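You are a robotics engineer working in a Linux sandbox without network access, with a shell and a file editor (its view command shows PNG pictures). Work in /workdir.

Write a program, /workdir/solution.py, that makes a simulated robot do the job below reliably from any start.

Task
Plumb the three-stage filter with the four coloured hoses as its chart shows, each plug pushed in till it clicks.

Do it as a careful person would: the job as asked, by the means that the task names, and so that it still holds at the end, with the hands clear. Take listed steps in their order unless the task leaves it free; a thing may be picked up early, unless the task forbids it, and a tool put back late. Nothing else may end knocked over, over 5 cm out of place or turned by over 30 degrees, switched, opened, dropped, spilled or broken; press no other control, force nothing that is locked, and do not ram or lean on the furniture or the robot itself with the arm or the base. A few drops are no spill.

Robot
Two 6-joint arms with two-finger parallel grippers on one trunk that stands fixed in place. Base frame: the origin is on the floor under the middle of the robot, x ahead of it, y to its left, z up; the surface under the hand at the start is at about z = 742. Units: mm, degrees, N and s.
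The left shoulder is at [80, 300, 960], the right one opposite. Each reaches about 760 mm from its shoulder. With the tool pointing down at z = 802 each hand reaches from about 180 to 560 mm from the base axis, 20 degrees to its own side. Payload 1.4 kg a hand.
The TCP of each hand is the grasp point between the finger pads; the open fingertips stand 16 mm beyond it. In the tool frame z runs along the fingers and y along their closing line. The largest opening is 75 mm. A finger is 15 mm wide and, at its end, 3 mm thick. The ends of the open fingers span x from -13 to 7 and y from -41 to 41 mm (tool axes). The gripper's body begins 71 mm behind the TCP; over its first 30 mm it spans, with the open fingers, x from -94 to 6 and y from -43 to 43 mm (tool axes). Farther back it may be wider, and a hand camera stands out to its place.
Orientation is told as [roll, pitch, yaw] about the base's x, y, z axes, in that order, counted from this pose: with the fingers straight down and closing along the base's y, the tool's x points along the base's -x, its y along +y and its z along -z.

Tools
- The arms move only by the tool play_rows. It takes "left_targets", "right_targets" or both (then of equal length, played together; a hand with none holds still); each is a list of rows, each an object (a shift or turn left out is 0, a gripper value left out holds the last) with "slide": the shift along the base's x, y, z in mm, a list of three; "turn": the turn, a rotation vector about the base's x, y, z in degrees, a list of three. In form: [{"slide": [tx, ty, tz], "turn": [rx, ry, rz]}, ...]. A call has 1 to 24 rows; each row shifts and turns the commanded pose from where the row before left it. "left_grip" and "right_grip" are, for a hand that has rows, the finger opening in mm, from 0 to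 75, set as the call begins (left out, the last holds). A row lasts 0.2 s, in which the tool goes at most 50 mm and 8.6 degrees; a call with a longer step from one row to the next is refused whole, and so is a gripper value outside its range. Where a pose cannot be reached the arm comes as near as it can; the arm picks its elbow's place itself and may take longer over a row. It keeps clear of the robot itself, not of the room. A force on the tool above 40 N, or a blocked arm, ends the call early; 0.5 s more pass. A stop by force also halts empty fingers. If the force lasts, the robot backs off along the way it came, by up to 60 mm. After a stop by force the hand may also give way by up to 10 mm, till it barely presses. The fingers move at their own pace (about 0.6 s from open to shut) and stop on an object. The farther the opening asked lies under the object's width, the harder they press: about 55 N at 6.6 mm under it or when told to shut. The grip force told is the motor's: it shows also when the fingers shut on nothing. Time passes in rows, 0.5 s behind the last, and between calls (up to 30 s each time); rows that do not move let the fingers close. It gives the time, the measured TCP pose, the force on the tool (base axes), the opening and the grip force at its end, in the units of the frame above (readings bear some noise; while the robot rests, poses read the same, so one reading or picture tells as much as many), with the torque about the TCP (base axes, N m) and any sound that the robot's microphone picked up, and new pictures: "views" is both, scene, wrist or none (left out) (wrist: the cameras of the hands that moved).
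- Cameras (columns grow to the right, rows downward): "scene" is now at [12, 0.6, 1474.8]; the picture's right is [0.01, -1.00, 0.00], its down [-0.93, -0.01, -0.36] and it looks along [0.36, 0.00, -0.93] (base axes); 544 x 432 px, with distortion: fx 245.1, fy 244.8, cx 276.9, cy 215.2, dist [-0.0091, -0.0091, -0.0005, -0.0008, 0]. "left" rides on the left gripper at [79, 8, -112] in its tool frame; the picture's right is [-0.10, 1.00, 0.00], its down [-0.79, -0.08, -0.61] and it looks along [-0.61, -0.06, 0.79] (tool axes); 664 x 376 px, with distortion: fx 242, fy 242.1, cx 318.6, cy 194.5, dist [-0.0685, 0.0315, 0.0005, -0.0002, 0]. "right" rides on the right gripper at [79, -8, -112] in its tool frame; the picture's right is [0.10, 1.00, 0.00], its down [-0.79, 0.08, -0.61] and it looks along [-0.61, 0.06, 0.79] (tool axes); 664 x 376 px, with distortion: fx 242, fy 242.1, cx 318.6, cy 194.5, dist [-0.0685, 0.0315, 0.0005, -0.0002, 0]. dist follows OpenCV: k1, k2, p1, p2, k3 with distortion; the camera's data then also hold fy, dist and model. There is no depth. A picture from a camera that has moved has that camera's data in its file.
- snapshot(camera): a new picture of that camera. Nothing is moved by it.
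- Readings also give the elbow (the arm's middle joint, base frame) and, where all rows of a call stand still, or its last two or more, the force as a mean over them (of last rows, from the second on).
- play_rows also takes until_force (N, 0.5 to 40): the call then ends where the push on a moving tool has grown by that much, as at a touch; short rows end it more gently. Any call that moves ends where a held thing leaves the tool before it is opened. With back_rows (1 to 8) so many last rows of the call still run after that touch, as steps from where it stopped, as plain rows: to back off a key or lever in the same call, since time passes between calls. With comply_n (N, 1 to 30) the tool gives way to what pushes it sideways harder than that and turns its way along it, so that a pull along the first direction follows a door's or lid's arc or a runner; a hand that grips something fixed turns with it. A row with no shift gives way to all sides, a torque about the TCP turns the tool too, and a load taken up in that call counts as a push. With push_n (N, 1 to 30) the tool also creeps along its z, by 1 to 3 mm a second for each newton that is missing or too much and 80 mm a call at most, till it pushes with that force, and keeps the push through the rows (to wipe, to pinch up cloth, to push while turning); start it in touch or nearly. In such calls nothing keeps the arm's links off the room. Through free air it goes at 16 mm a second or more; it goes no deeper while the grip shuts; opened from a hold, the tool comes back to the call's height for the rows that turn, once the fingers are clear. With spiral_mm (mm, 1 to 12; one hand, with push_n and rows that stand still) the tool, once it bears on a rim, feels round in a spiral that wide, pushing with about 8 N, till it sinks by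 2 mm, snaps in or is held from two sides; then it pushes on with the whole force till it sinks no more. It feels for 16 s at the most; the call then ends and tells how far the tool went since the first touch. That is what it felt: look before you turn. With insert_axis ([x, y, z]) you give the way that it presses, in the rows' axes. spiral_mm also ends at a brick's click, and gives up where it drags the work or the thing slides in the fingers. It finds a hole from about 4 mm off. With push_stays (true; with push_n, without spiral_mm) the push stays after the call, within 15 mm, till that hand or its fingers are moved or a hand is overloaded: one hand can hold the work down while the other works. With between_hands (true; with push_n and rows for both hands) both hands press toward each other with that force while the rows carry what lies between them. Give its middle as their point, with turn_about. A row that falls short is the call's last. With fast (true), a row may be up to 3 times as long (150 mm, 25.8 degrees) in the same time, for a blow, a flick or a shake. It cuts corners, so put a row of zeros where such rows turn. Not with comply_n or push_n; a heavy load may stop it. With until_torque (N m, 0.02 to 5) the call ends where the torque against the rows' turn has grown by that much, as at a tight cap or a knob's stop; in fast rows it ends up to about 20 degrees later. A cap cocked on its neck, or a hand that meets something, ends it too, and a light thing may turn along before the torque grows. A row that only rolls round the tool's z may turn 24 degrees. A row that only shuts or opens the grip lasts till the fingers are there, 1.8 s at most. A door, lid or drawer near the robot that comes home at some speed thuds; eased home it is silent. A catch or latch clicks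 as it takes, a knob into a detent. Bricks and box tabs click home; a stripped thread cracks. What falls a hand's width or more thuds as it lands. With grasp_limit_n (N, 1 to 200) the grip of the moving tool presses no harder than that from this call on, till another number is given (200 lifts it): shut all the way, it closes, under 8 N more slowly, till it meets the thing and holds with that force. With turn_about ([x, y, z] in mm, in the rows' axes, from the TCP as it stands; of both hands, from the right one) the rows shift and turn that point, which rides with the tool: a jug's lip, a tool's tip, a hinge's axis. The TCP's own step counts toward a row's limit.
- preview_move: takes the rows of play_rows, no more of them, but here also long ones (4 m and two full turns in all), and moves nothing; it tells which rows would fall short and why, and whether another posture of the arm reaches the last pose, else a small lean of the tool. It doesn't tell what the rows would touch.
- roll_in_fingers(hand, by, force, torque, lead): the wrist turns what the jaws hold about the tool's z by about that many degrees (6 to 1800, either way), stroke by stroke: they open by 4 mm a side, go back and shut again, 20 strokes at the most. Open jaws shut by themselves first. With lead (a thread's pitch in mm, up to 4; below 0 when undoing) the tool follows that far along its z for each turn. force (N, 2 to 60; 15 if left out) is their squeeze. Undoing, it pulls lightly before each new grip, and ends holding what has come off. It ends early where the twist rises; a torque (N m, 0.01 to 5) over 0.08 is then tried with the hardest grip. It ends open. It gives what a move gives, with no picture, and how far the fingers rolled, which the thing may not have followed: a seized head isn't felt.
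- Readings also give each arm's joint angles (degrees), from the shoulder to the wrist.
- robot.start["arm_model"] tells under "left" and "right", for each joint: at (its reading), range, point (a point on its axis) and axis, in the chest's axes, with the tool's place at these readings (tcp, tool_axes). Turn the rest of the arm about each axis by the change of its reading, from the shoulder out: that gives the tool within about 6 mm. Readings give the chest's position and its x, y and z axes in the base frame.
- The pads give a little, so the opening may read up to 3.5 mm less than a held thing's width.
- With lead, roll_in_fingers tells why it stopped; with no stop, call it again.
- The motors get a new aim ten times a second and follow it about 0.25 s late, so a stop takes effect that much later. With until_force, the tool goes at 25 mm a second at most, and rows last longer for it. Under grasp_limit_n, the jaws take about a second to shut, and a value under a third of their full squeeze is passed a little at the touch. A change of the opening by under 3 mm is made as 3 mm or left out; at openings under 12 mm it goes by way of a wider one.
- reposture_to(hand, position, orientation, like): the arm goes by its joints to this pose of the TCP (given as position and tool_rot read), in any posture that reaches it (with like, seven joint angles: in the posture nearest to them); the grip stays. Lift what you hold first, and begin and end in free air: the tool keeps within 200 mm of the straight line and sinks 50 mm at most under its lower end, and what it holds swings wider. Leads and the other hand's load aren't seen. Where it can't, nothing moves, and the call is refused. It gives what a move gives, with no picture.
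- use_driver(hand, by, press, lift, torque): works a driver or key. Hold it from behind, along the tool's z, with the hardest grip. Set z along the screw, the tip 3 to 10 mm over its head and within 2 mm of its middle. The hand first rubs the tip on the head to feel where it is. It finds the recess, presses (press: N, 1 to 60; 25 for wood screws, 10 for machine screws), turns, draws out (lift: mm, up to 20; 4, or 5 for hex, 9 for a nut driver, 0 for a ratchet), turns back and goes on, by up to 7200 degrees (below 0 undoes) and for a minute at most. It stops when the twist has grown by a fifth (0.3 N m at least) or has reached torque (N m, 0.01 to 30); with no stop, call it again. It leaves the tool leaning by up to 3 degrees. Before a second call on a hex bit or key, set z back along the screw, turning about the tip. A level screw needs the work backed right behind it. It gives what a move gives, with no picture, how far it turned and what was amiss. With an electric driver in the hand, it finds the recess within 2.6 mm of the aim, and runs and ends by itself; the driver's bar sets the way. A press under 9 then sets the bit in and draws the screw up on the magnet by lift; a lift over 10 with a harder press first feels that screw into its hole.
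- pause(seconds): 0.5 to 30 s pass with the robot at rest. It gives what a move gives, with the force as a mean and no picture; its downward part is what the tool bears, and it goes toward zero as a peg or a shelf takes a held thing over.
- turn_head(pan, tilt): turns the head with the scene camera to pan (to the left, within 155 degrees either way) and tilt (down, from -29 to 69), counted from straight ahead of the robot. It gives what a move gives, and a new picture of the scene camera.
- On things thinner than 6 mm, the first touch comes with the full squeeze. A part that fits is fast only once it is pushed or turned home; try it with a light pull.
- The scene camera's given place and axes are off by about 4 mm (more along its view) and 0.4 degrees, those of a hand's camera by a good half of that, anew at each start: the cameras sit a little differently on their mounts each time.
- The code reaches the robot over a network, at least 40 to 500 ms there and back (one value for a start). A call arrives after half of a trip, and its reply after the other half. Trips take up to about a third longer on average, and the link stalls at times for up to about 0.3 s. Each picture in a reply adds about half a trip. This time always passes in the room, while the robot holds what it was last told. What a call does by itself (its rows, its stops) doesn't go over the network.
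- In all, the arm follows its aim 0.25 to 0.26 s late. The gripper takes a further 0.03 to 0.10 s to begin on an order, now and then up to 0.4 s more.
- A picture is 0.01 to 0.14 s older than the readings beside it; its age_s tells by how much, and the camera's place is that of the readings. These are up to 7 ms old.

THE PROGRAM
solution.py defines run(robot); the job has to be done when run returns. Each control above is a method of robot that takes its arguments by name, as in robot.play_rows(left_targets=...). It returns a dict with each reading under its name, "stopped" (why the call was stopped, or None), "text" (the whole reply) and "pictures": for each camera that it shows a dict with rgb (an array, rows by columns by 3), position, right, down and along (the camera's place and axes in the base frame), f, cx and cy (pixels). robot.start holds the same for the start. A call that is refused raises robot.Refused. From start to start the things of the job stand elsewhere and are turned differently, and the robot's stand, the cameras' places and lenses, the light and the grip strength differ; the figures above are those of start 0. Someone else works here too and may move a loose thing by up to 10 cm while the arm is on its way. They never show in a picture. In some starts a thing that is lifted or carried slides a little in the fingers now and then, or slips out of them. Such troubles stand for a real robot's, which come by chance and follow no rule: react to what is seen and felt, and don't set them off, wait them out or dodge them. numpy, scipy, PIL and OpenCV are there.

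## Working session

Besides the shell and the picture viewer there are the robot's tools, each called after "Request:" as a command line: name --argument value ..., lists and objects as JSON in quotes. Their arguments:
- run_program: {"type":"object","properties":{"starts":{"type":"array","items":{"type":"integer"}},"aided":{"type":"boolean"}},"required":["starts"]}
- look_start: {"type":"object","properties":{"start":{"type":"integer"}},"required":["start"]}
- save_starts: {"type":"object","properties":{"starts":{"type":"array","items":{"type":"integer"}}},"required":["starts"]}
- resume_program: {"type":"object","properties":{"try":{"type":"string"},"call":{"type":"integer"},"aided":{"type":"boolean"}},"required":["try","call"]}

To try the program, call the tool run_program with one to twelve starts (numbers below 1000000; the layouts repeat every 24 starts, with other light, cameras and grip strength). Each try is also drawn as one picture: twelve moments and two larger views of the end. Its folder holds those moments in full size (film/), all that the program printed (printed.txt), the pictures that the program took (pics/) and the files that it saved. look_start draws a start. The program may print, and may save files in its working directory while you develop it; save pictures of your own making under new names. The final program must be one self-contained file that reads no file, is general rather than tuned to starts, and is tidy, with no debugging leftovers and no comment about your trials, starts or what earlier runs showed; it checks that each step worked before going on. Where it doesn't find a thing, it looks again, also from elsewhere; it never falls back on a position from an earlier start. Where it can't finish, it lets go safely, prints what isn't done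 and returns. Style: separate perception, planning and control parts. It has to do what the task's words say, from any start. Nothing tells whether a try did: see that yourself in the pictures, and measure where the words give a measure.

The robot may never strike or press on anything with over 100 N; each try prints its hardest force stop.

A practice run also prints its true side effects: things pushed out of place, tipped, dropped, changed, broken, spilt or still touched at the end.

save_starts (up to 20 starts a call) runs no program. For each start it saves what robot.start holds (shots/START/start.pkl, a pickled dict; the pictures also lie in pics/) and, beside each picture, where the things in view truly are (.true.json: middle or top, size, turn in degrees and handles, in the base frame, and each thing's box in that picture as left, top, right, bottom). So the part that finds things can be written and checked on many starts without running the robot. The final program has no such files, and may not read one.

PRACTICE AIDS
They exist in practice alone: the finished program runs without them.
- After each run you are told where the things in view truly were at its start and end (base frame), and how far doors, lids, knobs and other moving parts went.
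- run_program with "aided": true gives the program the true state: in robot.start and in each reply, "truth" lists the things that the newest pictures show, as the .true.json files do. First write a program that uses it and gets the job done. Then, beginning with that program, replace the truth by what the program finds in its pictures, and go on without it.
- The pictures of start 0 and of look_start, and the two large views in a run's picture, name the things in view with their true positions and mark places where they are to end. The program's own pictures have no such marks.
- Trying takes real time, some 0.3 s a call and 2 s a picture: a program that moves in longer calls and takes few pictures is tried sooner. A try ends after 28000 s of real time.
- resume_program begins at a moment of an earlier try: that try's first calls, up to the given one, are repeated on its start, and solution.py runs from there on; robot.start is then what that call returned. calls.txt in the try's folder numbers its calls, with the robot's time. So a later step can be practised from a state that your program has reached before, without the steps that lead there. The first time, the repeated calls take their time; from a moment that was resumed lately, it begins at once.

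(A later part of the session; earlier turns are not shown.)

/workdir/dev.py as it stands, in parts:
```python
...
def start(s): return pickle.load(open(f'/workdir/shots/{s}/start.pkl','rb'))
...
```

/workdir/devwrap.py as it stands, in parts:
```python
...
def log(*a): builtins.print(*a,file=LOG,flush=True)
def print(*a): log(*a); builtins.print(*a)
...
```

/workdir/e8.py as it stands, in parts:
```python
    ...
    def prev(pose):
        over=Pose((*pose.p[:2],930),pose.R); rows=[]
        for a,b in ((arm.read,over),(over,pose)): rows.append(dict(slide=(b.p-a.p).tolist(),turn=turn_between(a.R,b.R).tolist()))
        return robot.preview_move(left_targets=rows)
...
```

```bash
cd /workdir && cat grips.py && python grips.py runs/017_* runs/018_* runs/019_* runs/021_* | tail -n 60
```

```text
import re,sys,numpy as np,os
num=lambda l:[float(x) for x in re.findall(r'-?\d+\.?\d*',l)]
def where(v):
    tip=np.array(v[:3]); d=np.array(v[3:6])/100; r=np.array([-1,0,9.])-tip; up=np.cross(d,[0,1,0])
    return '%5.1f/%4.1f/L%2.0f'%(22.5+r@d,r@up,np.degrees(np.arctan2(d[2],-d[0])))
for d in sys.argv[1:]:
    print(d); row=None; after=False
    for l in open(d+('/log.txt' if os.path.exists(d+'/log.txt') else '/printed.txt')):
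        s=l.strip()
        if s.startswith('grasp'):
            if row: print(*row)
            v=num(s); row=['%s x%4.0f yaw%4.0f rise%4.0f L%2.0f R%3.0f'%(s.split()[2][0],v[1],v[4],v[5],v[7],v[8])]; first=True; after=False
        elif s.startswith('held') and row:
            if first: row.append('first '+where(num(s))+' gap %s'%gap); first=False
            elif after: row.append('touched '+where(num(s))); after=False
        elif s.startswith('touch'): after=True
        elif s.startswith('press '): row.append('%s%s'%(s.split()[1],'*' if 'snap' in s else ''))
        elif s.startswith(('Trying','INSERTED','PRESSED')) and row: row.append(s[:60].replace('INSERTED','IN').replace('Trying again: ','!! '))
        m=re.search(r' gap ([\d.]+)',s)
        if m: gap=m[1]
        if row and 'thud' in s and re.match(r'\d',s): row.append('THUD')
        if row and 'left the tool' in s: row.append('LOST')
    if row: print(*row[:12])
l x -78 yaw  46 rise -25 L35 R 10 first -12.6/-0.0/L38 gap 14.4 touched -14.0/-0.8/L39 17 22* IN 0 True
runs/021_start61
l x-112 yaw  -3 rise   2 L35 R  0 first -11.9/ 5.2/L35 gap 14.3
r x -54 yaw -24 rise   4 L35 R  0 first -11.0/ 4.9/L39 gap 14.3
r x -73 yaw -17 rise   3 L35 R  0 first -12.0/ 4.0/L35 gap 14.3 touched -17.5/ 7.8/L29 17 22 26 28.5* IN 6 True
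r x -65 yaw -41 rise -24 L28 R-10 first -11.9/ 0.8/L26 gap 14.6 touched -12.5/-0.3/L26 17* IN 7 True
r x-101 yaw  -9 rise   3 L35 R 10 first -12.1/ 6.3/L36 gap 14.3 touched -12.4/ 6.6/L31 17 22* IN 5 True
r x -82 yaw  47 rise -25 L35 R 10 first -11.8/-0.8/L36 gap 14.6 touched -12.6/-0.6/L32 17 22* IN 4 True
l x-124 yaw   2 rise   2 L35 R  0 first -12.2/ 4.2/L28 gap 14.3 touched -12.3/ 4.4/L27 17 22 26 28.5* IN 3 True
l x -81 yaw  46 rise -24 L35 R 10 first -12.2/-0.0/L37 gap 14.6 touched -12.1/-0.1/L35 17 22 26 28.5 31* IN 2 True
l x-114 yaw -20 rise  -2 L35 R  0 first -12.1/ 4.2/L36 gap 14.3 touched -10.6/ 3.8/L34 17 22* IN 1 True
l x -82 yaw  47 rise -25 L28 R  0 first  -6.0/-0.6/L28 gap 13.6 LOST !! the fingers hold no plug (opening 0 mm). !! no red plug is seen. !! no red plug is seen. !! no red plug is seen. THUD
l x -96 yaw   6 rise   1 L35 R 10 first -12.3/ 7.4/L37 gap 14.3 touched -11.6/ 7.3/L35 17 22* IN 1 True
l x -74 yaw  41 rise -29 L35 R  0 first -18.7/ 4.0/L34 gap 14.3 touched -22.7/ 5.9/L31 17 22* IN 0 True
runs/021_start64
l x -84 yaw  -3 rise  -1 L35 R  0 first -10.4/ 0.6/L35 gap 14.3
r x -78 yaw  24 rise   0 L35 R  0 first  -9.3/ 1.1/L35 gap 14.3
r x -96 yaw -10 rise   1 L35 R  0 first -12.9/ 2.0/L35 gap 14.3 touched -11.2/ 1.1/L35 17 22 26 28.5* IN 6 True
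r x -66 yaw -40 rise -24 L35 R-10 first -10.9/ 0.3/L36 gap 14.3 touched -12.8/ 0.6/L36 17 22* IN 7 True
r x-107 yaw -12 rise   1 L35 R 10 first -12.3/ 4.7/L37 gap 14.5 touched -11.2/ 3.8/L37 17 22 26* IN 5 True
l x -80 yaw  44 rise -28 L35 R 10 first -10.9/ 0.1/L33 gap 14.3 touched  -9.5/-0.7/L32 17 22 26* IN 4 True
l x-113 yaw  14 rise   2 L35 R  0 first -12.2/ 1.2/L34 gap 14.5 touched -10.4/ 0.3/L35 17 22 26 28.5* IN 3 True
l x -65 yaw  37 rise -26 L42 R 20 first -11.5/ 2.5/L45 gap 14.5 touched -12.5/ 3.0/L41 17 22 26 28.5 31* IN 2 True
l x-100 yaw  -4 rise  -1 L35 R  0 first -12.3/ 0.6/L35 gap 14.5 touched -10.7/ 0.2/L32 17 22 26* IN 1 True
l x -67 yaw  38 rise -27 L35 R 10 first -14.0/-0.4/L35 gap 14.3 touched -15.8/-0.4/L34 17 22* IN 0 True
runs/021_start66
l x -94 yaw -14 rise   0 L35 R  0 first -12.2/ 0.6/L31 gap 14.4
r x-101 yaw  22 rise   2 L35 R  0 first -12.5/ 4.0/L35 gap 14.4
r x-100 yaw   6 rise   2 L35 R  0 first -12.4/ 3.7/L36 gap 14.4 touched -11.9/ 3.7/L33 17 22* IN 6 True
r x -70 yaw -39 rise -27 L28 R-10 first -13.4/ 1.2/L28 gap 14.4 touched -15.5/ 0.8/L28 17 22 26* IN 7 True
r x-100 yaw -14 rise   2 L42 R 10 first -12.4/ 6.9/L43 gap 14.4 touched -12.4/ 7.6/L39 17 22* IN 5 True
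r x -80 yaw  45 rise -27 L35 R 10 first -12.2/ 1.1/L33 gap 14.8 touched -11.2/ 0.5/L31 17 22 26 28.5* IN 4 True
l x -70 yaw -15 rise   1 L35 R  0 first -11.5/ 3.1/L35 gap 14.4 touched -12.0/ 2.9/L35 17 22 26 28.5* IN 3 True
l x -66 yaw  37 rise -25 L42 R 20 first -11.9/ 0.7/L43 gap 14.8 touched -12.2/ 1.0/L39 17 22 26 28.5 31* IN 2 True
l x -99 yaw -10 rise  -3 L35 R  0 first -12.2/ 2.2/L36 gap 14.4 touched -10.5/ 2.1/L33 17 22 26 28.5* IN 1 True
l x -76 yaw  43 rise -26 L35 R 10 first -12.6/-0.2/L30 gap 14.4 touched -12.2/-0.4/L30 17 22* IN 0 True
runs/021_start67
l x -76 yaw  54 rise   2 L10 R 10 first -12.0/ 3.4/L11 gap 14.4
r x -60 yaw -18 rise   4 L35 R  0 first -13.0/ 2.7/L35 gap 14.4
r x-113 yaw -18 rise   4 L35 R  0 first -11.2/ 2.3/L36 gap 14.4
r x -50 yaw  -8 rise   4 L35 R  0 first -12.3/ 2.7/L37 gap 14.8
r x-111 yaw -13 rise   4 L35 R  0 first -10.5/ 5.7/L38 gap 14.4 touched -12.6/ 7.6/L33 17 22* IN 3 True
r x -66 yaw  39 rise -23 L35 R 20 first -11.9/ 0.4/L40 gap 14.4 touched -14.7/ 1.8/L36 17 22* IN 2 True
r x -94 yaw  -5 rise   3 L35 R-10 first -11.1/ 5.3/L37 gap 14.4 touched -10.7/ 5.1/L33 17 22* IN 4 True
r x -76 yaw -46 rise -25 L35 R-10 first -12.9/-1.3/L36 gap 14.8 touched -14.8/-1.2/L33 17 22* IN 5 True
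r x -84 yaw -13 rise   4 L35 R  0 first -12.5/ 5.5/L38 gap 14.8 touched  -4.4/ 2.2/L39 17 22* IN 6 True
r x -74 yaw -46 rise -24 L28 R  0 first -12.7/ 0.7/L30 gap 14.4 touched -16.7/ 3.3/L24 17 22* IN 7 True
l x -95 yaw   4 rise   0 L35 R  0 first -11.4/ 1.3/L36 gap 14.4 touched -11.6/ 2.0/L31 17 22 26 28.5* IN 1 True
l x -78 yaw  43 rise -28 L35 R 10 first -11.2/ 0.9/L34 gap 14.4 touched -11.4/ 1.0/L31 17 22 26 28.5 31* IN 0 True
runs/021_start79
l x -86 yaw -21 rise   1 L35 R  0 first -13.6/ 0.2/L35 gap 14.4
r x -50 yaw -12 rise   2 L35 R  0 first -12.0/ 3.3/L34 gap 14.4
r x -76 yaw -15 rise   4 L35 R  0 first -13.1/ 2.5/L36 gap 14.4 touched -13.8/ 2.9/L34 17 22* IN 6 True
r x -64 yaw -40 rise -24 L35 R-10 first  -9.9/-0.7/L36 gap 14.4 touched -17.8/ 2.0/L25 17 22* IN 7 True
r x-106 yaw -11 rise   2 L35 R 10 first  -9.4/ 7.9/L39 gap 14.4 touched  -8.5/ 6.9/L38 17 22* IN 5 True
r x -80 yaw  45 rise -28 L35 R 10 first -12.2/ 0.1/L33 gap 14.4 touched -11.2/-0.7/L31 17 22 26* IN 4 True
r x-137 yaw  12 rise   2 L28 R  0 first -11.2/ 2.5/L27 gap 14.4 touched -11.1/ 2.6/L25 17 22 26* IN 3 True
l x -82 yaw  47 rise -24 L35 R 10 first -10.9/-1.5/L37 gap 14.4 touched -10.9/-1.7/L34 17 22 26* IN 2 True
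l x-120 yaw -17 rise  -2 L35 R  0 first -11.6/ 0.7/L35 gap 14.4 touched -10.0/ 0.3/L32 17 22* IN 1 True
l x -75 yaw  43 rise -26 L35 R 10 first -12.6/-0.7/L34 gap 14.4 touched -14.6/-0.6/L33 17 22* IN 0 True
```

```bash
cd /workdir && python grips.py runs/017_* runs/018_* runs/019_* runs/021_* > /tmp/g.txt; python - <<'E'
import re,numpy as np
rows=[]
for l in open('/tmp/g.txt'):
    if l.startswith('runs'): run=l.strip(); continue
    m=re.search(r'first\s*(-?[\d.]+)/\s*(-?[\d.]+)/L\s*(-?\d+) gap ([\d.]+)',l)
    if m: rows.append((*map(float,m.groups()),run,l.strip()))
a=np.array([r[:4] for r in rows]); print(len(a))
for k,n in enumerate(['along','up','lean','gap']): print(n,np.percentile(a[:,k],[0,1,5,25,50,75,95,99,100]).round(1))
for r in rows:
    if r[3]<14.0 or r[0]>-8.5 or r[0]<-16 or r[1]>8 or r[1]<-2.5: print(r[4],r[5][:170])
E
grep -n "GRASP_AT\|BODY_R\|^TIP\|REAR" src/20_model.py; sed -n 1,60p src/20_model.py
```

```text
339
along [-19.3 -17.7 -13.6 -12.5 -11.9 -11.2 -10.4  -9.2  -6. ]
up [-2.3 -1.6 -0.7  0.5  1.6  3.3  5.8  8.5 11.1]
lean [10.  22.3 29.  34.  36.  37.  41.  44.6 51. ]
gap [13.6 14.2 14.3 14.4 14.5 14.7 15.  15.  15.1]
runs/017_start0 l x -81 yaw -20 rise   0 L42 R 10 first  -7.8/11.1/L44 gap 14.5 touched  -0.5/ 9.1/L45 17 22* IN 5 True
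runs/017_start19 l x -77 yaw  55 rise   3 L10 R 20 first -12.1/ 5.4/L10 gap 13.9
runs/017_start8 r x -66 yaw -33 rise   3 L35 R  0 first -19.1/ 7.3/L29 gap 14.3
runs/018_start40 r x-106 yaw -12 rise   2 L35 R 10 first -12.1/ 8.7/L38 gap 14.8 touched -10.9/ 8.2/L36 17 22 26 28.5 31* IN 5 True
runs/019_start42 r x-106 yaw -12 rise   4 L35 R  0 first -19.3/ 4.4/L33 gap 14.3 touched -16.5/ 3.0/L30 17 22 26* IN 5 True
runs/019_start55 r x-107 yaw -13 rise   1 L35 R 10 first -10.6/ 9.0/L38 gap 14.8 touched  -8.7/ 8.1/L37 17 22 26 28.5* IN 5 True
runs/019_start55 r x -94 yaw   3 rise   1 L35 R 10 first -12.8/ 9.7/L36 gap 15.0 THUD !! the fingers hold no plug (opening 0 mm).
runs/019_start55 r x-139 yaw  30 rise   4 L35 R  0 first -18.3/ 2.8/L32 gap 15.1 THUD !! the fingers hold no plug (opening 0 mm).
runs/019_start55 r x-140 yaw  38 rise   3 L35 R 10 first -11.6/ 8.2/L38 gap 14.8 touched -11.0/ 7.9/L37 17 22 26* IN 5 True
runs/021_start48 r x -53 yaw -35 rise   2 L35 R  0 first -16.6/ 3.7/L34 gap 14.5
runs/021_start61 l x -82 yaw  47 rise -25 L28 R  0 first  -6.0/-0.6/L28 gap 13.6 LOST !! the fingers hold no plug (opening 0 mm). !! no red plug is seen. !! no red plug is seen. !! no red
runs/021_start61 l x -74 yaw  41 rise -29 L35 R  0 first -18.7/ 4.0/L34 gap 14.3 touched -22.7/ 5.9/L31 17 22* IN 0 True
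18:REAR, SHOULDER, TIP = BODY[0][0], BODY[-1][0], STEM[-1][0]
19:BODY_R, HOSE_R = 8.0, 3.0
20:GRASP_AT = -12
106:NECK_POINTS = rings(((REAR - 14, HOSE_R), (REAR, HOSE_R)))
107:HOSE_START_POINTS = rings(((REAR - 25, HOSE_R + 2.5), (REAR, HOSE_R + 1)))
# ---------------------------------------------------------------- what the things look like
# The filter's frame: origin on the front faces, in the middle of the row of
# ports; x into the filter, y to the left, z up.

PORT_Y = (190, 127, 83, 22, -22, -83, -127, -190)
PORT_HEIGHT = 127.5
TABLE_Z = -PORT_HEIGHT
HEAD_TOP, LID_LABEL_X = 30, 19
FILTER_REACH, HOSE_FIELD = 620, 480
STAGES = (('SEDIMENT', 'blue', 105), ('CARBON', 'green', 0), ('SOFTENER', 'purple', -105))
CANISTER_X, CANISTER_R = 36.0, 29.6
HOSE_COLOURS = ('red', 'yellow', 'green', 'blue')
HUES = dict(red=1, yellow=46, green=131, blue=217, purple=286)

# A plug's outline as (place along its axis from its middle, radius).
BODY = ((-22.5, 4.8), (-17.0, 8.0), (8.7, 8.0), (9.5, 7.2))
STEM = ((9.5, 4.0), (20.0, 4.0), (22.5, 2.6))
REAR, SHOULDER, TIP = BODY[0][0], BODY[-1][0], STEM[-1][0]
BODY_R, HOSE_R = 8.0, 3.0
GRASP_AT = -12

# The gripper in tool axes: its housing, and a finger from its inner face outward.
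HOUSING = np.array([(x, y, z) for x in (-94, 8) for y in (-43, 43) for z in (-90, -64)]
                   + [(x, y, -130) for x in (-80, -8) for y in (-25, 25)], float)
FINGER = np.array([(6, 0, 16), (6, 3, 16), (-13, 0, 16), (-13, 3, 16), (8, 21, -47), (6, 24, -64),
                   (6, 0, -64), (-84, 0, -64), (-84, 22, -64)], float)


def gripper_parts(gap):
    """Corner points of the gripper's convex parts, in tool axes."""
    left = FINGER + Y * gap / 2
    return [HOUSING, left, left * (1, -1, 1)]


LETTER_WIDTH = dict(I=28, N=72, O=78, U=72, T=61, M=83, A=72, S=67, W=94, H=72, E=67, R=72, D=72,
                    C=72, B=72, F=61)
MARK_STEP = 0.3


def lettering(word, width, height, stroke):
    """A word in bold capitals as ink (0 to 1), drawn to fill width by height mm."""
    cells = []
    for letter in word:
        sheet = np.zeros((260, 260), np.uint8)
        cv2.putText(sheet, letter, (40, 200), cv2.FONT_HERSHEY_SIMPLEX, 6, 255, int(150 * stroke))
        if letter == '1':
            cv2.line(sheet, (70, 200), (142, 200), 255, int(130 * stroke))
        rows, columns = np.nonzero(sheet)
        ink = sheet[rows.min():rows.max() + 1, columns.min():columns.max() + 1]
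        cell = LETTER_WIDTH.get(letter, 56)
        bearing = 1 if letter in 'AWT' else 4 if letter in 'OSC' else 7
        ink = cv2.resize(ink, (cell - 2 * bearing, 70), interpolation=cv2.INTER_AREA)
        cells.append(np.pad(ink, ((0, 0), (bearing, bearing))))
    line = np.hstack(cells)
    columns = np.nonzero(line.any(axis=0))[0]
    size = (round(width / MARK_STEP), round(height / MARK_STEP))
    return cv2.resize(line[:, columns[0]:columns[-1] + 1], size, interpolation=cv2.INTER_AREA) / 255.0


def ring(inner, outer):
```

```bash
cd /workdir && grep -n "LOST\|left the tool" runs/021_start61/log.txt | head; n=$(grep -n "left the tool" runs/021_start61/log.txt | head -1 | cut -d: -f1); sed -n "$((n-62)),$((n+30))p" runs/021_start61/log.txt | cut -c1-210
```

```text
676:380 602.3 l 12 [451.9, 189.0, 902.0] [-1.9, -32.3, 2.0] F [0.5, -1.2, -0.5] gap 0.0 45.7 stopped in row 6 (left hand): the held thing left the tool; the commanded pose is now the measured one  
    look True 11 [  3.6  10.9 -16.1] [ 1.9  5.9 -0.1]
    held [-26.6  -0.3  30.4] [-83.   -0.8  55.8] -0.02 [468.9 140.3 870.7] yaw 0.3 rise -0.1 sc 0.89 tip [  8.1 126.8   1.1]
344 546.5 l 15 [450.4, 128.8, 896.9] [-2.8, -38.9, 2.5] F [-11.6, 2.5, -1.8] gap 14.3 59.8   
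    press 17 16.39 
345 550.8 l 18 [454.3, 129.0, 896.8] [-2.8, -39.4, 2.6] F [-6.2, -1.0, 0.0] gap 14.3 59.9  snap 
    press 22 20.26 snap
346 552.2 l 4 [451.8, 126.2, 895.5] [-3.1, -38.7, 2.4] F [-0.3, -0.2, 0.0] gap 14.3 59.9   
347 553.3 l 1 [451.9, 126.4, 895.5] [-3.1, -38.7, 2.4] F [0.1, 0.3, -0.5] gap 32.5 0.1   
348 554.5 l 3 [446.7, 127.8, 930.5] [-2.9, -38.4, 2.2] F [-0.1, 0.5, -1.7] gap 32.5 0.0   
    INSERTED 1 True
349 556.3 l 6 [333.6, 226.8, 945.5] [-2.4, -24.4, 1.3] F [0.9, -1.5, 0.3] gap 75.0 0.0   
350 None snapshot left  
    look True 11 [ 3.8  9.9 -9.1] [1.1 5.5 0.4]
    survey [401.  254.9 754.1] yaw 47.6 rise -25.4 sc 1.10
    room (np.float64(35.0), np.float64(35.0))
    grasp 0.6 left [ -81.8  241.8 -115.4] yaw 47.3 rise -25.4 sc 1.10 Grasp(lean=28, roll=0, left=19.0, right=19.0)
351 559.8 l 8 [383.7, 236.9, 933.5] [-4.9, -5.8, 47.0] F [-5.4, 0.2, -1.3] gap 38.1 0.0   
352 561.2 l 4 [391.7, 236.0, 835.2] [-5.1, -5.4, 47.7] F [0.7, -1.0, 1.9] gap 38.1 0.0   
353 562.6 l 4 [388.4, 236.1, 806.6] [-4.6, -5.4, 47.6] F [-2.2, -0.2, 0.5] gap 38.1 0.0   
354 None snapshot left  
    look False 3 [ 3.8  9.9 -9.1] [1.1 5.5 0.4]
    hover [394.4 257.1 752.1] yaw 49.2 rise -22.5 sc 0.58 [393.7 256.4 754.7] yaw 49.1 rise -31.2 sc 0.80
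    off [ 6.2 -1.3 32. ] 0.0
355 564.7 l 5 [382.1, 237.7, 803.9] [-4.8, -8.2, 49.4] F [-3.2, -0.1, 0.8] gap 38.1 0.0   
356 None snapshot left  
    look False 3 [ 3.8  9.9 -9.1] [1.1 5.5 0.4]
    hover [393.7 256.7 754.6] yaw 47.2 rise -31.9 sc 0.63 [393.6 256.7 754.7] yaw 47.1 rise -32.2 sc 0.90
    off [-0.7 -1.4 24.8] 0.0
357 567.8 l 10 [383.6, 238.0, 779.2] [-4.8, 0.6, 46.5] F [-0.2, -0.1, 0.8] gap 38.1 0.2   
    down [ 0.8 -1.1  0.1] 0.13
358 568.7 l 1 [383.0, 238.9, 779.6] [-4.7, 0.6, 46.5] F [1.3, 1.1, 0.0] gap 38.1 0.0   
359 569.7 l 1 [382.2, 238.4, 779.8] [-4.7, 1.0, 46.5] F [0.1, 0.3, 0.5] gap 13.6 59.7   
360 571.2 l 4 [379.3, 238.4, 820.7] [-4.2, 1.4, 46.5] F [0.4, 0.1, -1.8] gap 13.6 59.6   
361 None snapshot left  
    look True 4 [9.5 3.1 2.1] [-0.1  6.8  0.9]
    held [-26.5  -0.4  21.7] [-88.5  -1.1  46.5] 2.76 [390.3 247.4 810.9] yaw 47.4 rise -33.8 sc 0.67 tip [-79.8 247.9 -71.1]
362 575.0 l 12 [372.9, 215.4, 886.7] [-0.8, -35.2, 0.4] F [-0.8, 1.5, -1.0] gap 13.6 59.9   
363 576.5 l 4 [411.3, 197.9, 882.3] [0.2, -34.5, -0.5] F [-3.6, 2.8, -0.9] gap 13.6 59.9   
364 None snapshot left  
    look True 10 [  6.   15.4 -12.2] [1.3 5.8 0.6]
    held [-26.7  -0.1  21.4] [-88.2   2.3  47. ] -3.0 [428.5 209.9 863.8] yaw 1.4 rise 0.7 sc 0.49 tip [-32.  197.1  -5.5]
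365 579.8 l 9 [430.6, 192.3, 895.1] [-0.5, -32.1, -1.4] F [-3.4, 0.4, -0.9] gap 13.3 60.3   
366 581.7 l 6 [431.0, 192.8, 895.5] [-1.3, -32.3, -1.0] F [-5.0, 0.5, -0.7] gap 13.3 59.6   
367 583.3 l 5 [431.2, 192.9, 895.5] [-1.1, -32.9, -0.9] F [-5.5, 1.0, -0.5] gap 13.3 60.3   
368 585.0 l 5 [432.3, 193.2, 895.7] [-0.7, -32.3, -1.5] F [-10.8, 1.8, -0.8] gap 13.3 60.2   
369 None snapshot left  
    look True 11 [  3.8   9.1 -11.7] [1.3 6.1 0.1]
    held [-26.8  -0.3  21.6] [-88.7  -1.5  46.1] 3.0 [447.2 205.1 877. ] yaw -2.6 rise -1.2 sc 0.59 tip [-13.4 190.6   7. ]
370 587.6 l 6 [432.7, 191.4, 895.7] [-0.9, -32.2, 1.1] F [-10.9, 0.7, -0.8] gap 13.3 60.6   
371 589.3 l 5 [433.3, 191.8, 895.1] [-1.2, -31.6, 1.6] F [-10.2, 1.4, 0.7] gap 13.3 60.1   
372 591.1 l 6 [433.7, 192.0, 894.3] [-1.4, -32.2, 1.5] F [-10.3, 0.4, 0.8] gap 13.3 59.3   
373 592.8 l 5 [434.3, 192.0, 893.9] [-1.0, -31.7, 1.4] F [-12.7, 1.3, -0.9] gap 13.3 60.2   
374 None snapshot left  
    look True 8 [  2.2  11.3 -11.6] [0.9 6.2 0.1]
    held [-27.7  -0.4  20.8] [-90.4  -1.1  42.8] -0.09 [448.  203.3 875.4] yaw 0.4 rise 0.2 sc 0.64 tip [-12.6 189.9   6. ]
375 594.8 l 5 [435.4, 192.5, 894.6] [-1.1, -30.2, 1.0] F [-14.9, 4.3, -2.6] gap 13.3 60.3   
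376 596.5 l 5 [435.7, 192.8, 894.9] [-0.8, -30.3, 0.8] F [-11.1, 1.7, -1.2] gap 13.3 60.2   
377 598.1 l 5 [436.1, 192.9, 895.1] [-0.6, -30.4, 1.0] F [-13.9, 1.5, -0.5] gap 13.3 60.5   
378 599.7 l 5 [436.6, 193.0, 895.1] [-0.9, -30.2, 1.3] F [-14.1, 2.1, -0.7] gap 13.3 60.1   
379 None snapshot left  
    look True 9 [  1.1  10.2 -11.4] [0.8 6.3 0.1]
    held [-26.9  -0.3  19.3] [-90.6  -0.8  42.2] 0.23 [447.6 203.5 877.4] yaw 0.5 rise -1.1 sc 0.68 tip [-12.9 190.3   7.5]
380 602.3 l 12 [451.9, 189.0, 902.0] [-1.9, -32.3, 2.0] F [0.5, -1.2, -0.5] gap 0.0 45.7 stopped in row 6 (left hand): the held thing left the tool; the commanded pose is now the measured one  
Trying again: the fingers hold no plug (opening 0 mm).
381 603.8 l 1 [458.2, 191.5, 904.7] [-1.6, -33.9, 2.1] F [-0.1, 0.0, 1.4] gap 31.9 0.1   
382 605.0 l 3 [455.2, 190.8, 941.5] [-1.9, -34.5, 2.2] F [-0.5, 0.2, -1.5] gap 31.9 0.1   
383 606.6 l 3 [414.2, 159.8, 954.1] [-1.2, -31.5, 0.5] F [0.7, 0.2, -0.7] gap 74.7 0.1   
384 None snapshot left  
    look True 12 [  4.8  18.  -11.8] [2.  5.5 0.5]
    depths {0: [], 1: [13.5]}
385 610.2 l 12 [254.0, 502.0, 991.9] [-5.6, -28.1, 42.2] F [1.7, -0.2, 1.7] gap 74.7 0.1   
386 None snapshot scene  
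    places {'red': [-38.0, 180.0]}
387 613.4 l 11 [326.9, 176.8, 936.7] [-2.2, -23.1, 0.9] F [0.4, -1.0, 1.2] gap 74.7 0.1   
388 None snapshot left  
    look True 12 [ 4.8 18.5 -8.9] [2.2 5.1 0.4]
    survey
389 615.6 l 3 [286.1, 172.6, 932.9] [-2.3, -17.4, 0.3] F [-1.2, 0.7, -1.5] gap 74.7 0.2   
390 None snapshot left  
    look True 9 [ 5.1 21.3 -7.2] [2.7 4.9 0.7]
    survey
391 617.7 l 4 [315.0, 250.0, 933.0] [-0.9, -22.9, -18.4] F [2.9, -0.4, 1.3] gap 74.7 0.0   
392 None snapshot left  
    look True 7 [ 3.  12.3 -9.3] [0.3 5.3 0.5]
    survey
393 620.3 l 6 [320.4, 102.2, 932.6] [-2.7, -23.0, 18.7] F [-2.2, 3.4, -0.3] gap 74.7 0.0   
394 None snapshot left  
    look True 11 [ 6.2 24.5 -6.8] [3.8 4.5 1. ]
    survey
Trying again: no red plug is seen.
395 622.7 l 4 [406.1, 147.0, 946.2] [-4.0, -29.7, 1.2] F [-5.9, 1.6, -1.8] gap 74.7 0.1   
396 None snapshot left  
    look True 13 [  4.6  16.6 -10.3] [2.3 5.3 0.3]
```

```bash
cd /workdir && cat src/40_locate.py src/30_view.py
```

```text
# ---------------------------------------------------------------- perception: the hand camera's place


class Locator:
    """Finds a hand camera's pose in the filter's frame from the marks printed on the filter."""

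    PAD = 80

    def __init__(self):
        self.marks = filter_marks()

    def stamp(self, view, mark, pose):
        """How a mark looks from this pose: its picture, the pixels that count and its corner."""
        to_camera = unit_vector(pose.p - mark.centre)
        if -to_camera[0] < 0.3 or pose.into(mark.centre)[2] < 50:
            return None
        if not view.inside(view.project(mark.centre, pose), 3):
            return None
        points, ink = mark.points, mark.ink
        if mark.on_canister:
            outward = (points - (CANISTER_X, mark.centre[1], 0))[:, :2] @ to_camera[:2] / CANISTER_R
            points, ink = points[outward > 0.3], ink[outward > 0.3]
        if len(points) < 100:
            return None
        pixels = view.project(points, pose)
        corner = np.floor(pixels.min(axis=0)).astype(int)
        columns, rows = np.floor(pixels.max(axis=0)).astype(int) - corner + 2
        if min(rows, columns) < 8 or max(rows, columns) > 2 * self.PAD:
            return None
        whole, part = np.divmod(pixels - corner, 1)
        total, weight = np.zeros((2, rows * columns))
        for dx, dy in ((0, 0), (0, 1), (1, 0), (1, 1)):
            share = np.abs(1 - dx - part[:, 0]) * np.abs(1 - dy - part[:, 1])
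            index = ((whole[:, 1] + dy) * columns + whole[:, 0] + dx).astype(int)
            total += np.bincount(index, share * ink, rows * columns)
            weight += np.bincount(index, share, rows * columns)
        picture = (total / np.maximum(weight, 1e-6)).reshape(rows, columns).astype(np.float32)
        counts = (weight > 0.6 * np.median(weight[weight > 0])).reshape(rows, columns)
        return cv2.GaussianBlur(picture, (0, 0), 0.6), counts, corner

    def matches(self, view, grey, blocked, pose, reach, plugged):
        """(mark, pixel, score) for the best places of each mark within reach of where it should be."""
        found = []
        wide = reach > 12
        for mark in self.marks:
            if mark.name in plugged or (wide and not mark.coarse):
                continue
            stamp = self.stamp(view, mark, pose)
            if stamp is None:
                continue
            picture, counts, corner = stamp
            rows, columns = picture.shape
            left, top = corner + 2 * self.PAD
            if not wide:
                free = counts & ~blocked[top:top + rows, left:left + columns]
                if free.sum() < 0.55 * counts.sum():
                    continue
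                counts = free
            window = grey[max(top - reach, 0):top + rows + reach, max(left - reach, 0):left + columns + reach]
            if window.shape != (rows + 2 * reach, columns + 2 * reach):
                continue
            scores = cv2.matchTemplate(window, picture, cv2.TM_CCOEFF_NORMED, mask=counts.astype(np.float32))
            scores = np.nan_to_num(scores, posinf=0, neginf=0)
            peaks = (scores >= cv2.dilate(scores, np.ones((5, 5), np.uint8))) & (scores > 0.55) & (scores < 1.001)
            peaks[[0, -1], :] = peaks[:, [0, -1]] = False
            centre = view.project(mark.centre, pose)
            for row, column in sorted(np.argwhere(peaks), key=lambda k: -scores[tuple(k)])[:4 if wide else 1]:
                pixel = centre + summit(scores, row, column) - reach
                if not blocked[int(pixel[1]) + 2 * self.PAD, int(pixel[0]) + 2 * self.PAD]:
                    found.append((mark, pixel, float(scores[row, column])))
        return found

    @staticmethod
    def solve(view, found, start, prior, slack):
        """The pose that puts the marks on their pixels, and how far off each then is."""
        points = np.array([m.centre for m, _, _ in found])
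        pixels = np.array([p for _, p, _ in found])
        weights = np.array([s for _, _, s in found])[:, None] ** 2

        def misfit(v):
            pose = start.moved(v[:3], v[3:])
            off = (view.project(points, pose) - pixels) * weights
            off /= np.sqrt(np.sqrt(1 + (off ** 2).sum(axis=1, keepdims=True) / slack ** 2))
            return np.r_[off.ravel() / (0.5 * slack), (pose.p - prior.p) / 12, turn_between(prior.R, pose.R) / 3.5]

        v = least_squares(misfit, np.zeros(6), method='lm', max_nfev=150).x
        pose = start.moved(v[:3], v[3:])
        return pose, np.linalg.norm(view.project(points, pose) - pixels, axis=1)

    def agreeing(self, view, found, prior):
        """Sets of matches that one turn of the camera explains, the best first."""
        expected = view.project(np.array([m.centre for m, _, _ in found]), prior)
        seen = view.rays(np.array([p for _, p, _ in found]))
        sets = []
        for k, (mark, pixel, _) in enumerate(found):
            swing = np.degrees(np.cross(seen[k], unit_vector(mark.centre - prior.p)))
            pose = prior.moved(rotvec=swing)
            placed = view.project(np.array([m.centre for m, _, _ in found]), pose)
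            best = {}
            for other, place, there in zip(found, placed, expected):
                off = np.linalg.norm(other[1] - place) / (4 + 0.13 * np.linalg.norm(there - expected[k]))
                worth = (other[2] - 0.45) * (1 - 0.5 * off)
                if off < 1 and worth > best.get(other[0].name, (0,))[0]:
                    best[other[0].name] = (worth, other)
            sets.append((sum(w for w, _ in best.values()), pose, [f for _, f in best.values()]))
        return sorted(sets, key=lambda s: -s[0])

    def settle(self, view, grey, blocked, pose, prior, plugged):
        """Refine a nearly right pose; gives it with the matches that it explains."""
        good = []
        for reach, slack in ((7, 1.5), (3, 0.6)):
            found = self.matches(view, grey, blocked, pose, reach, plugged)
            if len(found) < 3:
                return pose, []
            pose, off = self.solve(view, found, pose, prior, slack)
            good = [f for f, d in zip(found, off) if d < 1.3]
        return pose, good

    def locate(self, view, plugged=()):
        """Correct view.pose; tells whether enough marks were seen for that."""
        prior, pad = view.pose, 2 * self.PAD
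        grey = view.rgb.min(axis=2).astype(np.float32)
        grey = np.pad(cv2.GaussianBlur(grey, (0, 0), 0.5), pad, mode='edge')
        blocked = np.pad(view.hidden, pad, constant_values=True)
        worth = lambda good: sum(s - 0.45 for _, _, s in good)
        pose, good = self.settle(view, grey, blocked, prior, prior, plugged)
        if worth(good) < 2.2:
            found = self.matches(view, grey, blocked, prior, 48, plugged)
            tried = []
            for _, start, chosen in self.agreeing(view, found, prior) if found else ():
                if len(chosen) < 2 or len(tried) == 3 or worth(good) >= 2.2:
                    break
                if any(np.linalg.norm(turn_between(start.R, t.R)) < 1.5 for t in tried):
                    continue
                tried.append(start)
                other = self.settle(view, grey, blocked, self.solve(view, chosen, start, prior, 3)[0], prior, plugged)
                if worth(other[1]) > worth(good):
                    pose, good = other
        view.marks = good
        if len(good) < 4 or worth(good) < 1.1:
            return False
        view.pose, view.located = pose, True
        return True

# ---------------------------------------------------------------- perception: pictures


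def white_balanced(rgb):
    """The picture with the cast taken out that its grey parts show."""
    image = rgb.astype(np.float32)
    some = image[::4, ::4].reshape(-1, 3)
    usable = (some.min(axis=1) > 35) & (some.max(axis=1) < 235) & (some.min(axis=1) > 0.6 * some.max(axis=1))
    if usable.sum() > 200:
        image /= np.median(some[usable] / some[usable].mean(axis=1, keepdims=True), axis=0)
    return image


class View:
    """A picture, its lens, and the pose of its camera in the frame that is worked in."""

    def __init__(self, picture, pose=None):
        self.rgb = np.ascontiguousarray(picture['rgb'])
        self.height, self.width = self.rgb.shape[:2]
        self.focal = np.array([picture['f'], picture.get('fy', picture['f'])], float)
        self.middle = np.array([picture['cx'], picture['cy']], float)
        self.dist = np.array(picture.get('dist', np.zeros(5)), float)
        axes = np.array([picture['right'], picture['down'], picture['along']], float).T
        self.pose = pose or Pose(picture['position'], Rotation.from_matrix(axes).as_matrix())
        self.hidden = np.zeros((self.height, self.width), bool)
        self.marks, self.located = [], False
        self.balanced = white_balanced(self.rgb)
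        red, green, blue = np.moveaxis(self.balanced, 2, 0)
        self.chroma = (red - (green + blue) / 2, (green - blue) * 0.866)
        self.white = self.balanced.min(axis=2)
        self.purities = {}

    def strength(self, colour):
        """How much of this colour each pixel holds, in grey levels."""
        c, s = np.cos(np.radians(HUES[colour])), np.sin(np.radians(HUES[colour]))
        along = self.chroma[0] * c + self.chroma[1] * s
        aside = np.abs(self.chroma[1] * c - self.chroma[0] * s)
        return np.maximum(along - 1.5 * np.maximum(aside - 0.2 * np.abs(along), 0), 0).astype(np.float32)

    def purity(self, colour, floor=6):
        """The part of each pixel's brightness that is of this colour; dark pixels count as floor brighter."""
        if (colour, floor) not in self.purities:
            strength = cv2.GaussianBlur(self.strength(colour), (0, 0), 0.6)
            level = cv2.GaussianBlur(self.balanced.max(axis=2), (0, 0), 0.6)
            self.purities[colour, floor] = strength / (level + floor)
        return self.purities[colour, floor]

    def share(self, colour):
        """How surely each pixel is of this colour (0 to 1), whatever the shade."""
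        return np.clip((self.purity(colour, 15) - 0.16) / 0.2, 0, 1)

    def project(self, points, pose=None):
        q = (pose or self.pose).into(points)
        n = np.clip(q[..., :2] / np.maximum(q[..., 2:], 1.0), -2.5, 2.5)
        x, y = n[..., 0], n[..., 1]
        k1, k2, p1, p2, k3 = self.dist
        r2 = x * x + y * y
        radial = 1 + r2 * (k1 + r2 * (k2 + r2 * k3))
        bent = np.stack([x * radial + 2 * p1 * x * y + p2 * (r2 + 2 * x * x),
                         y * radial + p1 * (r2 + 2 * y * y) + 2 * p2 * x * y], axis=-1)
        return bent * self.focal + self.middle

    def rays(self, pixels):
        lens = np.array([[self.focal[0], 0, self.middle[0]], [0, self.focal[1], self.middle[1]], [0, 0, 1]])
        n = cv2.undistortPoints(np.asarray(pixels, float).reshape(-1, 1, 2), lens, self.dist).reshape(-1, 2)
        d = np.c_[n, np.ones(len(n))] @ self.pose.R.T
        return d / np.linalg.norm(d, axis=1, keepdims=True)

    def at_height(self, pixels, z):
        d = self.rays(pixels)
        return self.pose.p + d * ((z - self.pose.p[2]) / np.minimum(d[:, 2:], -1e-3))

    def inside(self, pixels, border=1):
        return ((pixels >= border) & (pixels <= (self.width - 1 - border, self.height - 1 - border))).all(axis=-1)

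    def hide(self, parts, pose, grow=0):
        """Mark the pixels that convex parts cover, as seen from this pose."""
        cover = np.zeros(self.hidden.shape, np.uint8)
        for corners in parts:
            hull = cv2.convexHull(np.round(self.project(corners, pose)).astype(np.int32))
            cv2.fillConvexPoly(cover, hull, 1)
        self.hidden |= cv2.dilate(cover, np.ones((2 * grow + 1,) * 2, np.uint8)) > 0


def sample(image, pixels):
    """Bilinear values of an image at an array of pixel places."""
    flat = np.asarray(pixels, np.float32).reshape(-1, 2)
    count = len(flat)
    flat = np.pad(flat, ((0, -count % 1000), (0, 0))).reshape(-1, 1000, 2)
    values = cv2.remap(image, flat, None, cv2.INTER_LINEAR, borderMode=cv2.BORDER_REPLICATE)
    return values.reshape((-1,) + image.shape[2:])[:count].reshape(pixels.shape[:-1] + image.shape[2:])


def summit(scores, row, column):
    """The place of a peak in a score map, to a part of a pixel, as (column, row)."""
    place = np.array([column, row], float)
    for axis, line in enumerate((scores[row, column - 1:column + 2], scores[row - 1:row + 2, column])):
        if len(line) == 3 and line[0] - 2 * line[1] + line[2] < -1e-9:
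            place[axis] += np.clip(0.5 * (line[0] - line[2]) / (line[0] - 2 * line[1] + line[2]), -0.5, 0.5)
    return place
```

```bash
cd /workdir && cat > t31.py <<'E'
import re,sys,glob,os,numpy as np
num=lambda l:[float(x) for x in re.findall(r'-?\d+\.?\d*',l)]
tot=0; un=0
for d in sorted(glob.glob('runs/01[789]_*')+glob.glob('runs/021_*')):
    f=d+'/log.txt'
    if not os.path.exists(f): f=d+'/printed.txt'
    L=[l.strip() for l in open(f)]
    i=0
    for i,s in enumerate(L):
        if s.startswith('grasp'):
            g=num(s); looks=[]; j=i+1; prev=[x for x in L[:i] if x.startswith('look True')][-1]
            while j<len(L) and not L[j].startswith(('down','Trying')):
                if L[j].startswith('look'): looks.append(L[j])
                j+=1
            tot+=1
            if looks and 'False' in looks[-1]:
                un+=1
                k=j
                while k<len(L) and not L[k].startswith(('held','Trying')): k+=1
                gap=[re.search(r' gap ([\d.]+)',x)[1] for x in L[j:k] if ' gap ' in x][-1:]
                t=k
                while t<len(L) and not L[t].startswith(('touch','grasp')): t+=1
                print(d[5:],s.split()[2],'x%.0f y%.0f yaw%.0f rise%.0f L%.0f R%.0f'%(g[1],g[2],g[4],g[5],g[7],g[8]),'| n',looks[-1].split()[2],'| gap',gap,'|',L[k-1][:45] if L[k-1].startswith('look') else '', '| was',prev[10:32],'|',L[t][:60] if t<len(L) and L[t].startswith('touch') else L[k][:40])
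print(tot,un)
E
python t31.py
```

```text
017_start0 right x-52 y-199 yaw-35 rise2 L35 R0 | n 3 | gap ['14.2'] | look False 3 [-0.8 -6.3 -2.4] [-1.5  1.9  1.9 | was 14 [-0.8 -6.3 -2.4] [- | held [-25.9  -0.6  33.9] [-80.1  -1.8  5
017_start0 left x-81 y-106 yaw-20 rise0 L42 R10 | n 3 | gap ['14.5'] | look True 4 [  5.7  14.3 -16. ] [ 5.4 -1.2 -0 | was 15 [ 5.5 13.4 -6.7] [  | touch [  7.2 -85.8  15. ] [ 4.   0.4 -6.3]
017_start0 left x-82 y244 yaw48 rise-25 L28 R0 | n 3 | gap ['14.5'] | look True 4 [ 1.7 -5.  -0.3] [ 1.5  4.4 -1.4] | was 11 [-1.3 -0.3 -6.6] [  | touch [ -5.5 189.1   7.8] [-3.8 -0.3  4.8]
017_start11 right x-118 y-205 yaw16 rise2 L35 R0 | n 3 | gap ['14.3'] | look True 7 [-6.6 10.2  1.7] [ 1.2 -1.8  0.6] | was 11 [-5.9 10.7 -0.5] [  | touch [  -3.6 -126.3   10.4] [-2.4  0.2  3.1]
017_start12 right x-71 y-238 yaw-44 rise-24 L28 R0 | n 3 | gap ['14.3'] | look False 3 [ 2.3  3.4 -0.9] [-1.2 -1.9  2.5 | was 14 [-8.3 -8.2 -2.2] [- | touch [   1.8 -187.7   14. ] [ 1.2 -0.1 -1.5]
017_start8 right x-66 y-197 yaw-33 rise3 L35 R0 | n 3 | gap ['14.3'] | look False 3 [-5.1 -5.7 -3.4] [-2.   2.   1.5 | was 14 [-5.1 -5.7 -3.4] [- | held [-34.   -0.2  35.3] [-87.8  -0.7  4
017_start8 right x-81 y-80 yaw44 rise-28 L35 R10 | n 3 | gap ['14.6'] | look True 4 [ 1.9 -8.9 -0.2] [-2.9  2.   1.6] | was 15 [ -2.  -10.5  -4.3] | touch [  -5.6 -125.     7.2] [-3.6  0.2  4.8]
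017_start9 right x-74 y-241 yaw-43 rise-28 L35 R0 | n 3 | gap ['14.4'] | look True 4 [ 1.7 -1.9  2.3] [2.1 0.2 2.6] | was 17 [-0.3 -5.6 -0.9] [  | touch [  -1.6 -190.2   10.1] [-1.   0.1  1.3]
018_start27 left x-74 y240 yaw44 rise-25 L28 R0 | n 3 | gap ['14.5'] | look False 3 [-2.1 -5.3 -1.6] [ 1.6 -0.8 -0.4 | was 14 [-2.1 -5.3 -1.6] [  | touch [ -0.4 190.   10.9] [-0.3 -0.   0.3]
018_start27 right x-112 y-107 yaw20 rise2 L35 R0 | n 3 | gap ['14.5'] | look True 5 [-0.3 -4.1 -1.5] [ 2.1 -0.9 -1.4] | was 15 [-0.8 -4.4 -3. ] [  | touch [ -2.7 -22.4  12.2] [-1.8  0.1  2.3]
018_start29 right x-71 y-238 yaw-41 rise-28 L35 R0 | n 3 | gap ['14.4'] | look True 4 [-9.9 -2.3  1.2] [ 1.8 -1.8  1.2] | was 16 [-10.5  -1.8   0.4] | touch [  -0.2 -191.    10.9] [-0.1  0.   0.1]
018_start37 left x-94 y247 yaw53 rise-25 L28 R0 | n 0 | gap ['0.0'] |  | was 11 [  1.8   1.2 -13.7] | Trying again: the fingers hold no plug (
018_start38 right x-62 y-228 yaw-39 rise-23 L35 R-10 | n 3 | gap ['14.4'] | look False 3 [-0.7  5.8 -1.9] [ 1.3 -0.3 -3.  | was 15 [-0.7  5.8 -1.9] [  | touch [  -3.4 -190.     7.9] [-2.3  0.2  2.9]
018_start38 left x-78 y240 yaw45 rise-25 L28 R0 | n 3 | gap ['14.4'] | look True 4 [-1.   5.9 -0. ] [-0.5  3.4  0.1] | was 11 [-2.6  7.9 -6.7] [  | touch [  1.8 189.2   8.3] [ 1.2  0.1 -1.5]
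018_start39 right x-77 y-237 yaw-45 rise-25 L28 R0 | n 3 | gap ['14.4'] | look False 3 [ 1.9  5.  -2.5] [0.4 0.8 0.2] | was 14 [ 1.9  5.  -2.5] [0 | touch [  -2.7 -187.6    9.7] [-1.8  0.1  2.3]
019_start25 right x-77 y-240 yaw-46 rise-23 L28 R0 | n 3 | gap ['14.1'] | look True 4 [ 4.8 -1.3 -3.6] [0.2 2.  0.2] | was 9 [ 4.6 -3.4 -8.9] [-0 | touch [  -1.2 -190.9   10.4] [-0.8  0.1  1. ]
019_start28 right x-100 y-193 yaw34 rise1 L35 R0 | n 3 | gap ['14.3'] | look True 4 [11.4 -5.7  0.9] [-1.1  0.5 -0.8] | was 18 [13.6 -3.9 -1.4] [- | held [-28.9  -0.2  29.2] [-82.6  -0.4  5
019_start28 right x-26 y-217 yaw-21 rise-21 L50 R-30 | n 3 | gap ['14.3'] | look True 5 [16.6 -5.  -2.3] [-0.3 -0.7  1. ] | was 15 [14.4 -3.4 -1.9] [- | touch [   3.9 -187.4   13.8] [ 2.2 -0.2 -3.2]
019_start28 left x-81 y243 yaw48 rise-25 L28 R0 | n 3 | gap ['14.3'] | look True 4 [14.8 -2.8  0.3] [-0.7  2.8  1.5] | was 11 [11.6 -0.2 -5.4] [- | touch [ -4.7 188.1   9.9] [-3.2 -0.2  4. ]
019_start42 right x-49 y-143 yaw-24 rise3 L28 R-10 | n 0 | gap ['14.6'] | look True 5 [  9.9 -18.6 -16.9] [-6.9  6.5  2 | was 12 [  9.2 -20.  -13.2] | touch [   1.6 -124.7   12.5] [ 1.1 -0.1 -1.4]
019_start50 left x-145 y-28 yaw34 rise1 L28 R0 | n 3 | gap ['15.0'] | look False 3 [ 4.3 -2.9 -2.3] [-1.8 -2.2 -0.7 | was 10 [ 4.3 -2.9 -2.3] [- | touch [  0.3 -83.9  13.2] [ 0.2  0.  -0.3]
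019_start55 right x-139 y-31 yaw30 rise4 L35 R0 | n 3 | gap ['15.1'] | look False 3 [2.6 9.4 1.9] [ 2.7 -0.4 -0.4] | was 11 [2.6 9.4 1.9] [ 2.7 | held [-33.9  -0.3  33.2] [-84.4  -0.7  5
021_start48 left x-97 y-12 yaw4 rise1 L10 R0 | n 3 | gap ['14.7'] | look True 5 [12.3 19.8 -5. ] [ 4.4  0.4 -1.3] | was 14 [12.4 20.  -5.9] [  | held [-33.5   0.   15.3] [-98.    0.1  1
021_start48 right x-53 y-199 yaw-35 rise2 L35 R0 | n 3 | gap ['14.5'] | look False 3 [ 5.1 -3.7 -3.3] [-1.5  1.7  2.5 | was 16 [ 5.1 -3.7 -3.3] [- | held [-31.4  -0.6  33.8] [-83.1  -1.7  5
021_start48 left x-93 y248 yaw52 rise-27 L35 R0 | n 0 | gap ['14.5'] | look False 3 [ 4.4  5.2 -6.8] [ 1.6  2.6 -0.7 | was 12 [ 4.4  5.2 -6.8] [  | touch [ -5.5 189.4   7.3] [-3.5 -0.3  4.6]
021_start57 right x-77 y-238 yaw-42 rise-30 L35 R0 | n 3 | gap ['14.4'] | look True 4 [-2.1  4.4  3.5] [ 2.3 -0.3  1.4] | was 17 [-4.2  4.3  0.9] [  | touch [  -2.7 -189.2    8.9] [-1.8  0.1  2.3]
021_start61 left x-82 y242 yaw47 rise-25 L28 R0 | n 3 | gap ['13.6'] | look True 4 [9.5 3.1 2.1] [-0.1  6.8  0.9] | was 11 [ 3.8  9.9 -9.1] [1 | held [-26.5  -0.4  21.7] [-88.5  -1.1  4
021_start61 left x-74 y238 yaw41 rise-29 L35 R0 | n 0 | gap ['14.3'] | look True 4 [6.3 4.4 0.4] [0.4 6.2 1.4] | was 11 [ 4.4 10.1 -9.4] [1 | touch [ -3.5 189.9   7.9] [-2.3 -0.2  3. ]
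021_start67 right x-74 y-239 yaw-46 rise-24 L28 R0 | n 3 | gap ['14.4'] | look True 4 [-12.1   5.9   0.2] [-0.6  0.7  0 | was 12 [-13.9   4.7  -1.7] | touch [  -3.1 -189.5   11.9] [-2.2  0.2  2.7]
363 29
```

```bash
cd /workdir && cat src/10_geometry.py && cat devwrap.py | head -70 && python - <<'E'
import pickle,glob
s=pickle.load(open(sorted(glob.glob('shots/*/start.pkl'))[0],'rb'))
import json
print(json.dumps(s['arm_model']['left'])[:1500])
E
```

```text
# ---------------------------------------------------------------- geometry

X, Y, Z = np.eye(3)
TOOL_DOWN = np.diag([-1.0, 1.0, -1.0])


def unit_vector(v):
    v = np.asarray(v, float)
    return v / max(np.linalg.norm(v), 1e-9)


def turn(rotvec):
    """Rotation matrix of a rotation vector in degrees."""
    return Rotation.from_rotvec(rotvec, degrees=True).as_matrix()


def turn_between(start, end):
    """Rotation vector (degrees) that takes one set of axes to another."""
    return Rotation.from_matrix(end @ start.T).as_rotvec(degrees=True)


def heading(yaw, rise=0.0):
    a, b = np.radians([yaw, rise])
    return np.array([np.cos(a) * np.cos(b), np.sin(a) * np.cos(b), np.sin(b)])


def angles_of(direction):
    """Yaw and rise of a direction, in degrees."""
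    return (np.degrees(np.arctan2(direction[1], direction[0])),
            np.degrees(np.arcsin(np.clip(direction[2], -1, 1))))


def hand_axes(yaw=0.0, lean=0.0, roll=0.0):
    """Tool axes with the fingers leaning ahead from the vertical, then rolled
    about the heading (positive: the wrist goes to the left), then yawed."""
    return turn(Z * yaw) @ turn(-X * roll) @ turn(-Y * lean) @ TOOL_DOWN


class Pose:
    """A place and a set of axes (the columns of R)."""

    def __init__(self, p, R):
        self.p, self.R = np.asarray(p, float), np.asarray(R, float)

    def __matmul__(self, other):
        return Pose(self.out(other.p), self.R @ other.R)

    def inverse(self):
        return Pose(-self.R.T @ self.p, self.R.T)

    def out(self, points):
        return np.asarray(points, float) @ self.R.T + self.p

    def into(self, points):
        return (np.asarray(points, float) - self.p) @ self.R

    def moved(self, shift=(0, 0, 0), rotvec=(0, 0, 0)):
        return Pose(self.p + shift, turn(rotvec) @ self.R)


import builtins
LOG=open('log.txt','w')
def log(*a): builtins.print(*a,file=LOG,flush=True)
def print(*a): log(*a); builtins.print(*a)
np.set_printoptions(precision=1, suppress=True, linewidth=200)
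def ps(p): return '%s yaw %.1f rise %.1f sc %.2f'%(np.round(p.centre,1),*angles_of(p.direction),p.score)
def trace(*a): log('   ',*[ps(x) if isinstance(x,Plug) else round(float(x),2) if isinstance(x,(float,np.floating)) else x for x in a])
class Spy:
    colour=None
    def __init__(s,robot): s.robot=robot; s.start=robot.start; s.Refused=robot.Refused; s.n=0; s.last=None
    def __getattr__(s,name):
        def call(**k):
            r=getattr(s.robot,name)(**k); s.n+=1; s.last=r
            side='left' if 'left_targets' in k or k.get('camera')=='left' else 'right'
            if name=='play_rows':
                g=lambda n:r[side+'_'+n]
                log(s.n,r['t'],side[0],len(k[side+'_targets']),g('position'),g('tool_rot'),'F',g('force'),'gap',g('finger_gap'),g('finger_force'),r['stopped'] or '',r.get('heard') or '', ' '.join('SHORT '+l[:150] for l in r['text'].split('\n') if 'short' in l))
            else:
                log(s.n,r.get('t'),name,k.get('camera',''),[(t['centre'],t['yaw'],t['tilt']) for t in r.get('truth',[]) if t['name']==f'{Spy.colour} hose plug'] or '',r.get('heard') or '')
            return r
        return call
def resumed(robot,s):
    import pickle
    st=pickle.load(open(f'/workdir/shots/{s}/start.pkl','rb')); now=robot.start
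    robot=Spy(robot); robot.start=st
    A={s:Arm(robot,s) for s in('left','right')}
    U=find_filter(View(st['pictures']['scene']),742)
    for a in A.values(): a.frame=U; a.note(now)
    return robot,A
{"at": [0.14, 7.91, 0.01, 118.33, 53.16, 90.4, -0.22], "range": [[-148.0, 173.0], [-88.0, 118.0], [0.0, 0.0], [2.0, 175.0], [-88.0, 88.0], [2.0, 178.0], [-118.0, 118.0]], "point": [[60.0, 300.0, -40.9], [80.0, 299.9, 0.0], [80.0, 299.9, 0.0], [116.3, 299.8, 261.5], [349.4, 299.3, 165.0], [389.7, 299.2, 91.5], [350.5, 299.5, 55.8]], "axis": [[0.0, 0.0, -1.0], [0.0025, 1.0, 0.0], [0.0, 0.0, 0.0], [0.0025, 1.0, 0.0], [0.0025, 1.0, 0.0], [0.9999, -0.0025, 0.0105], [-0.0105, -0.007, 0.9999]], "slides": [false, false, false, false, false, false, false], "tcp": [307.9, 300.7, -75.7], "tool_axes": [[-0.9999, 0.0063, -0.0105], [0.0063, 1.0, 0.007], [0.0105, 0.007, -0.9999]]}
```

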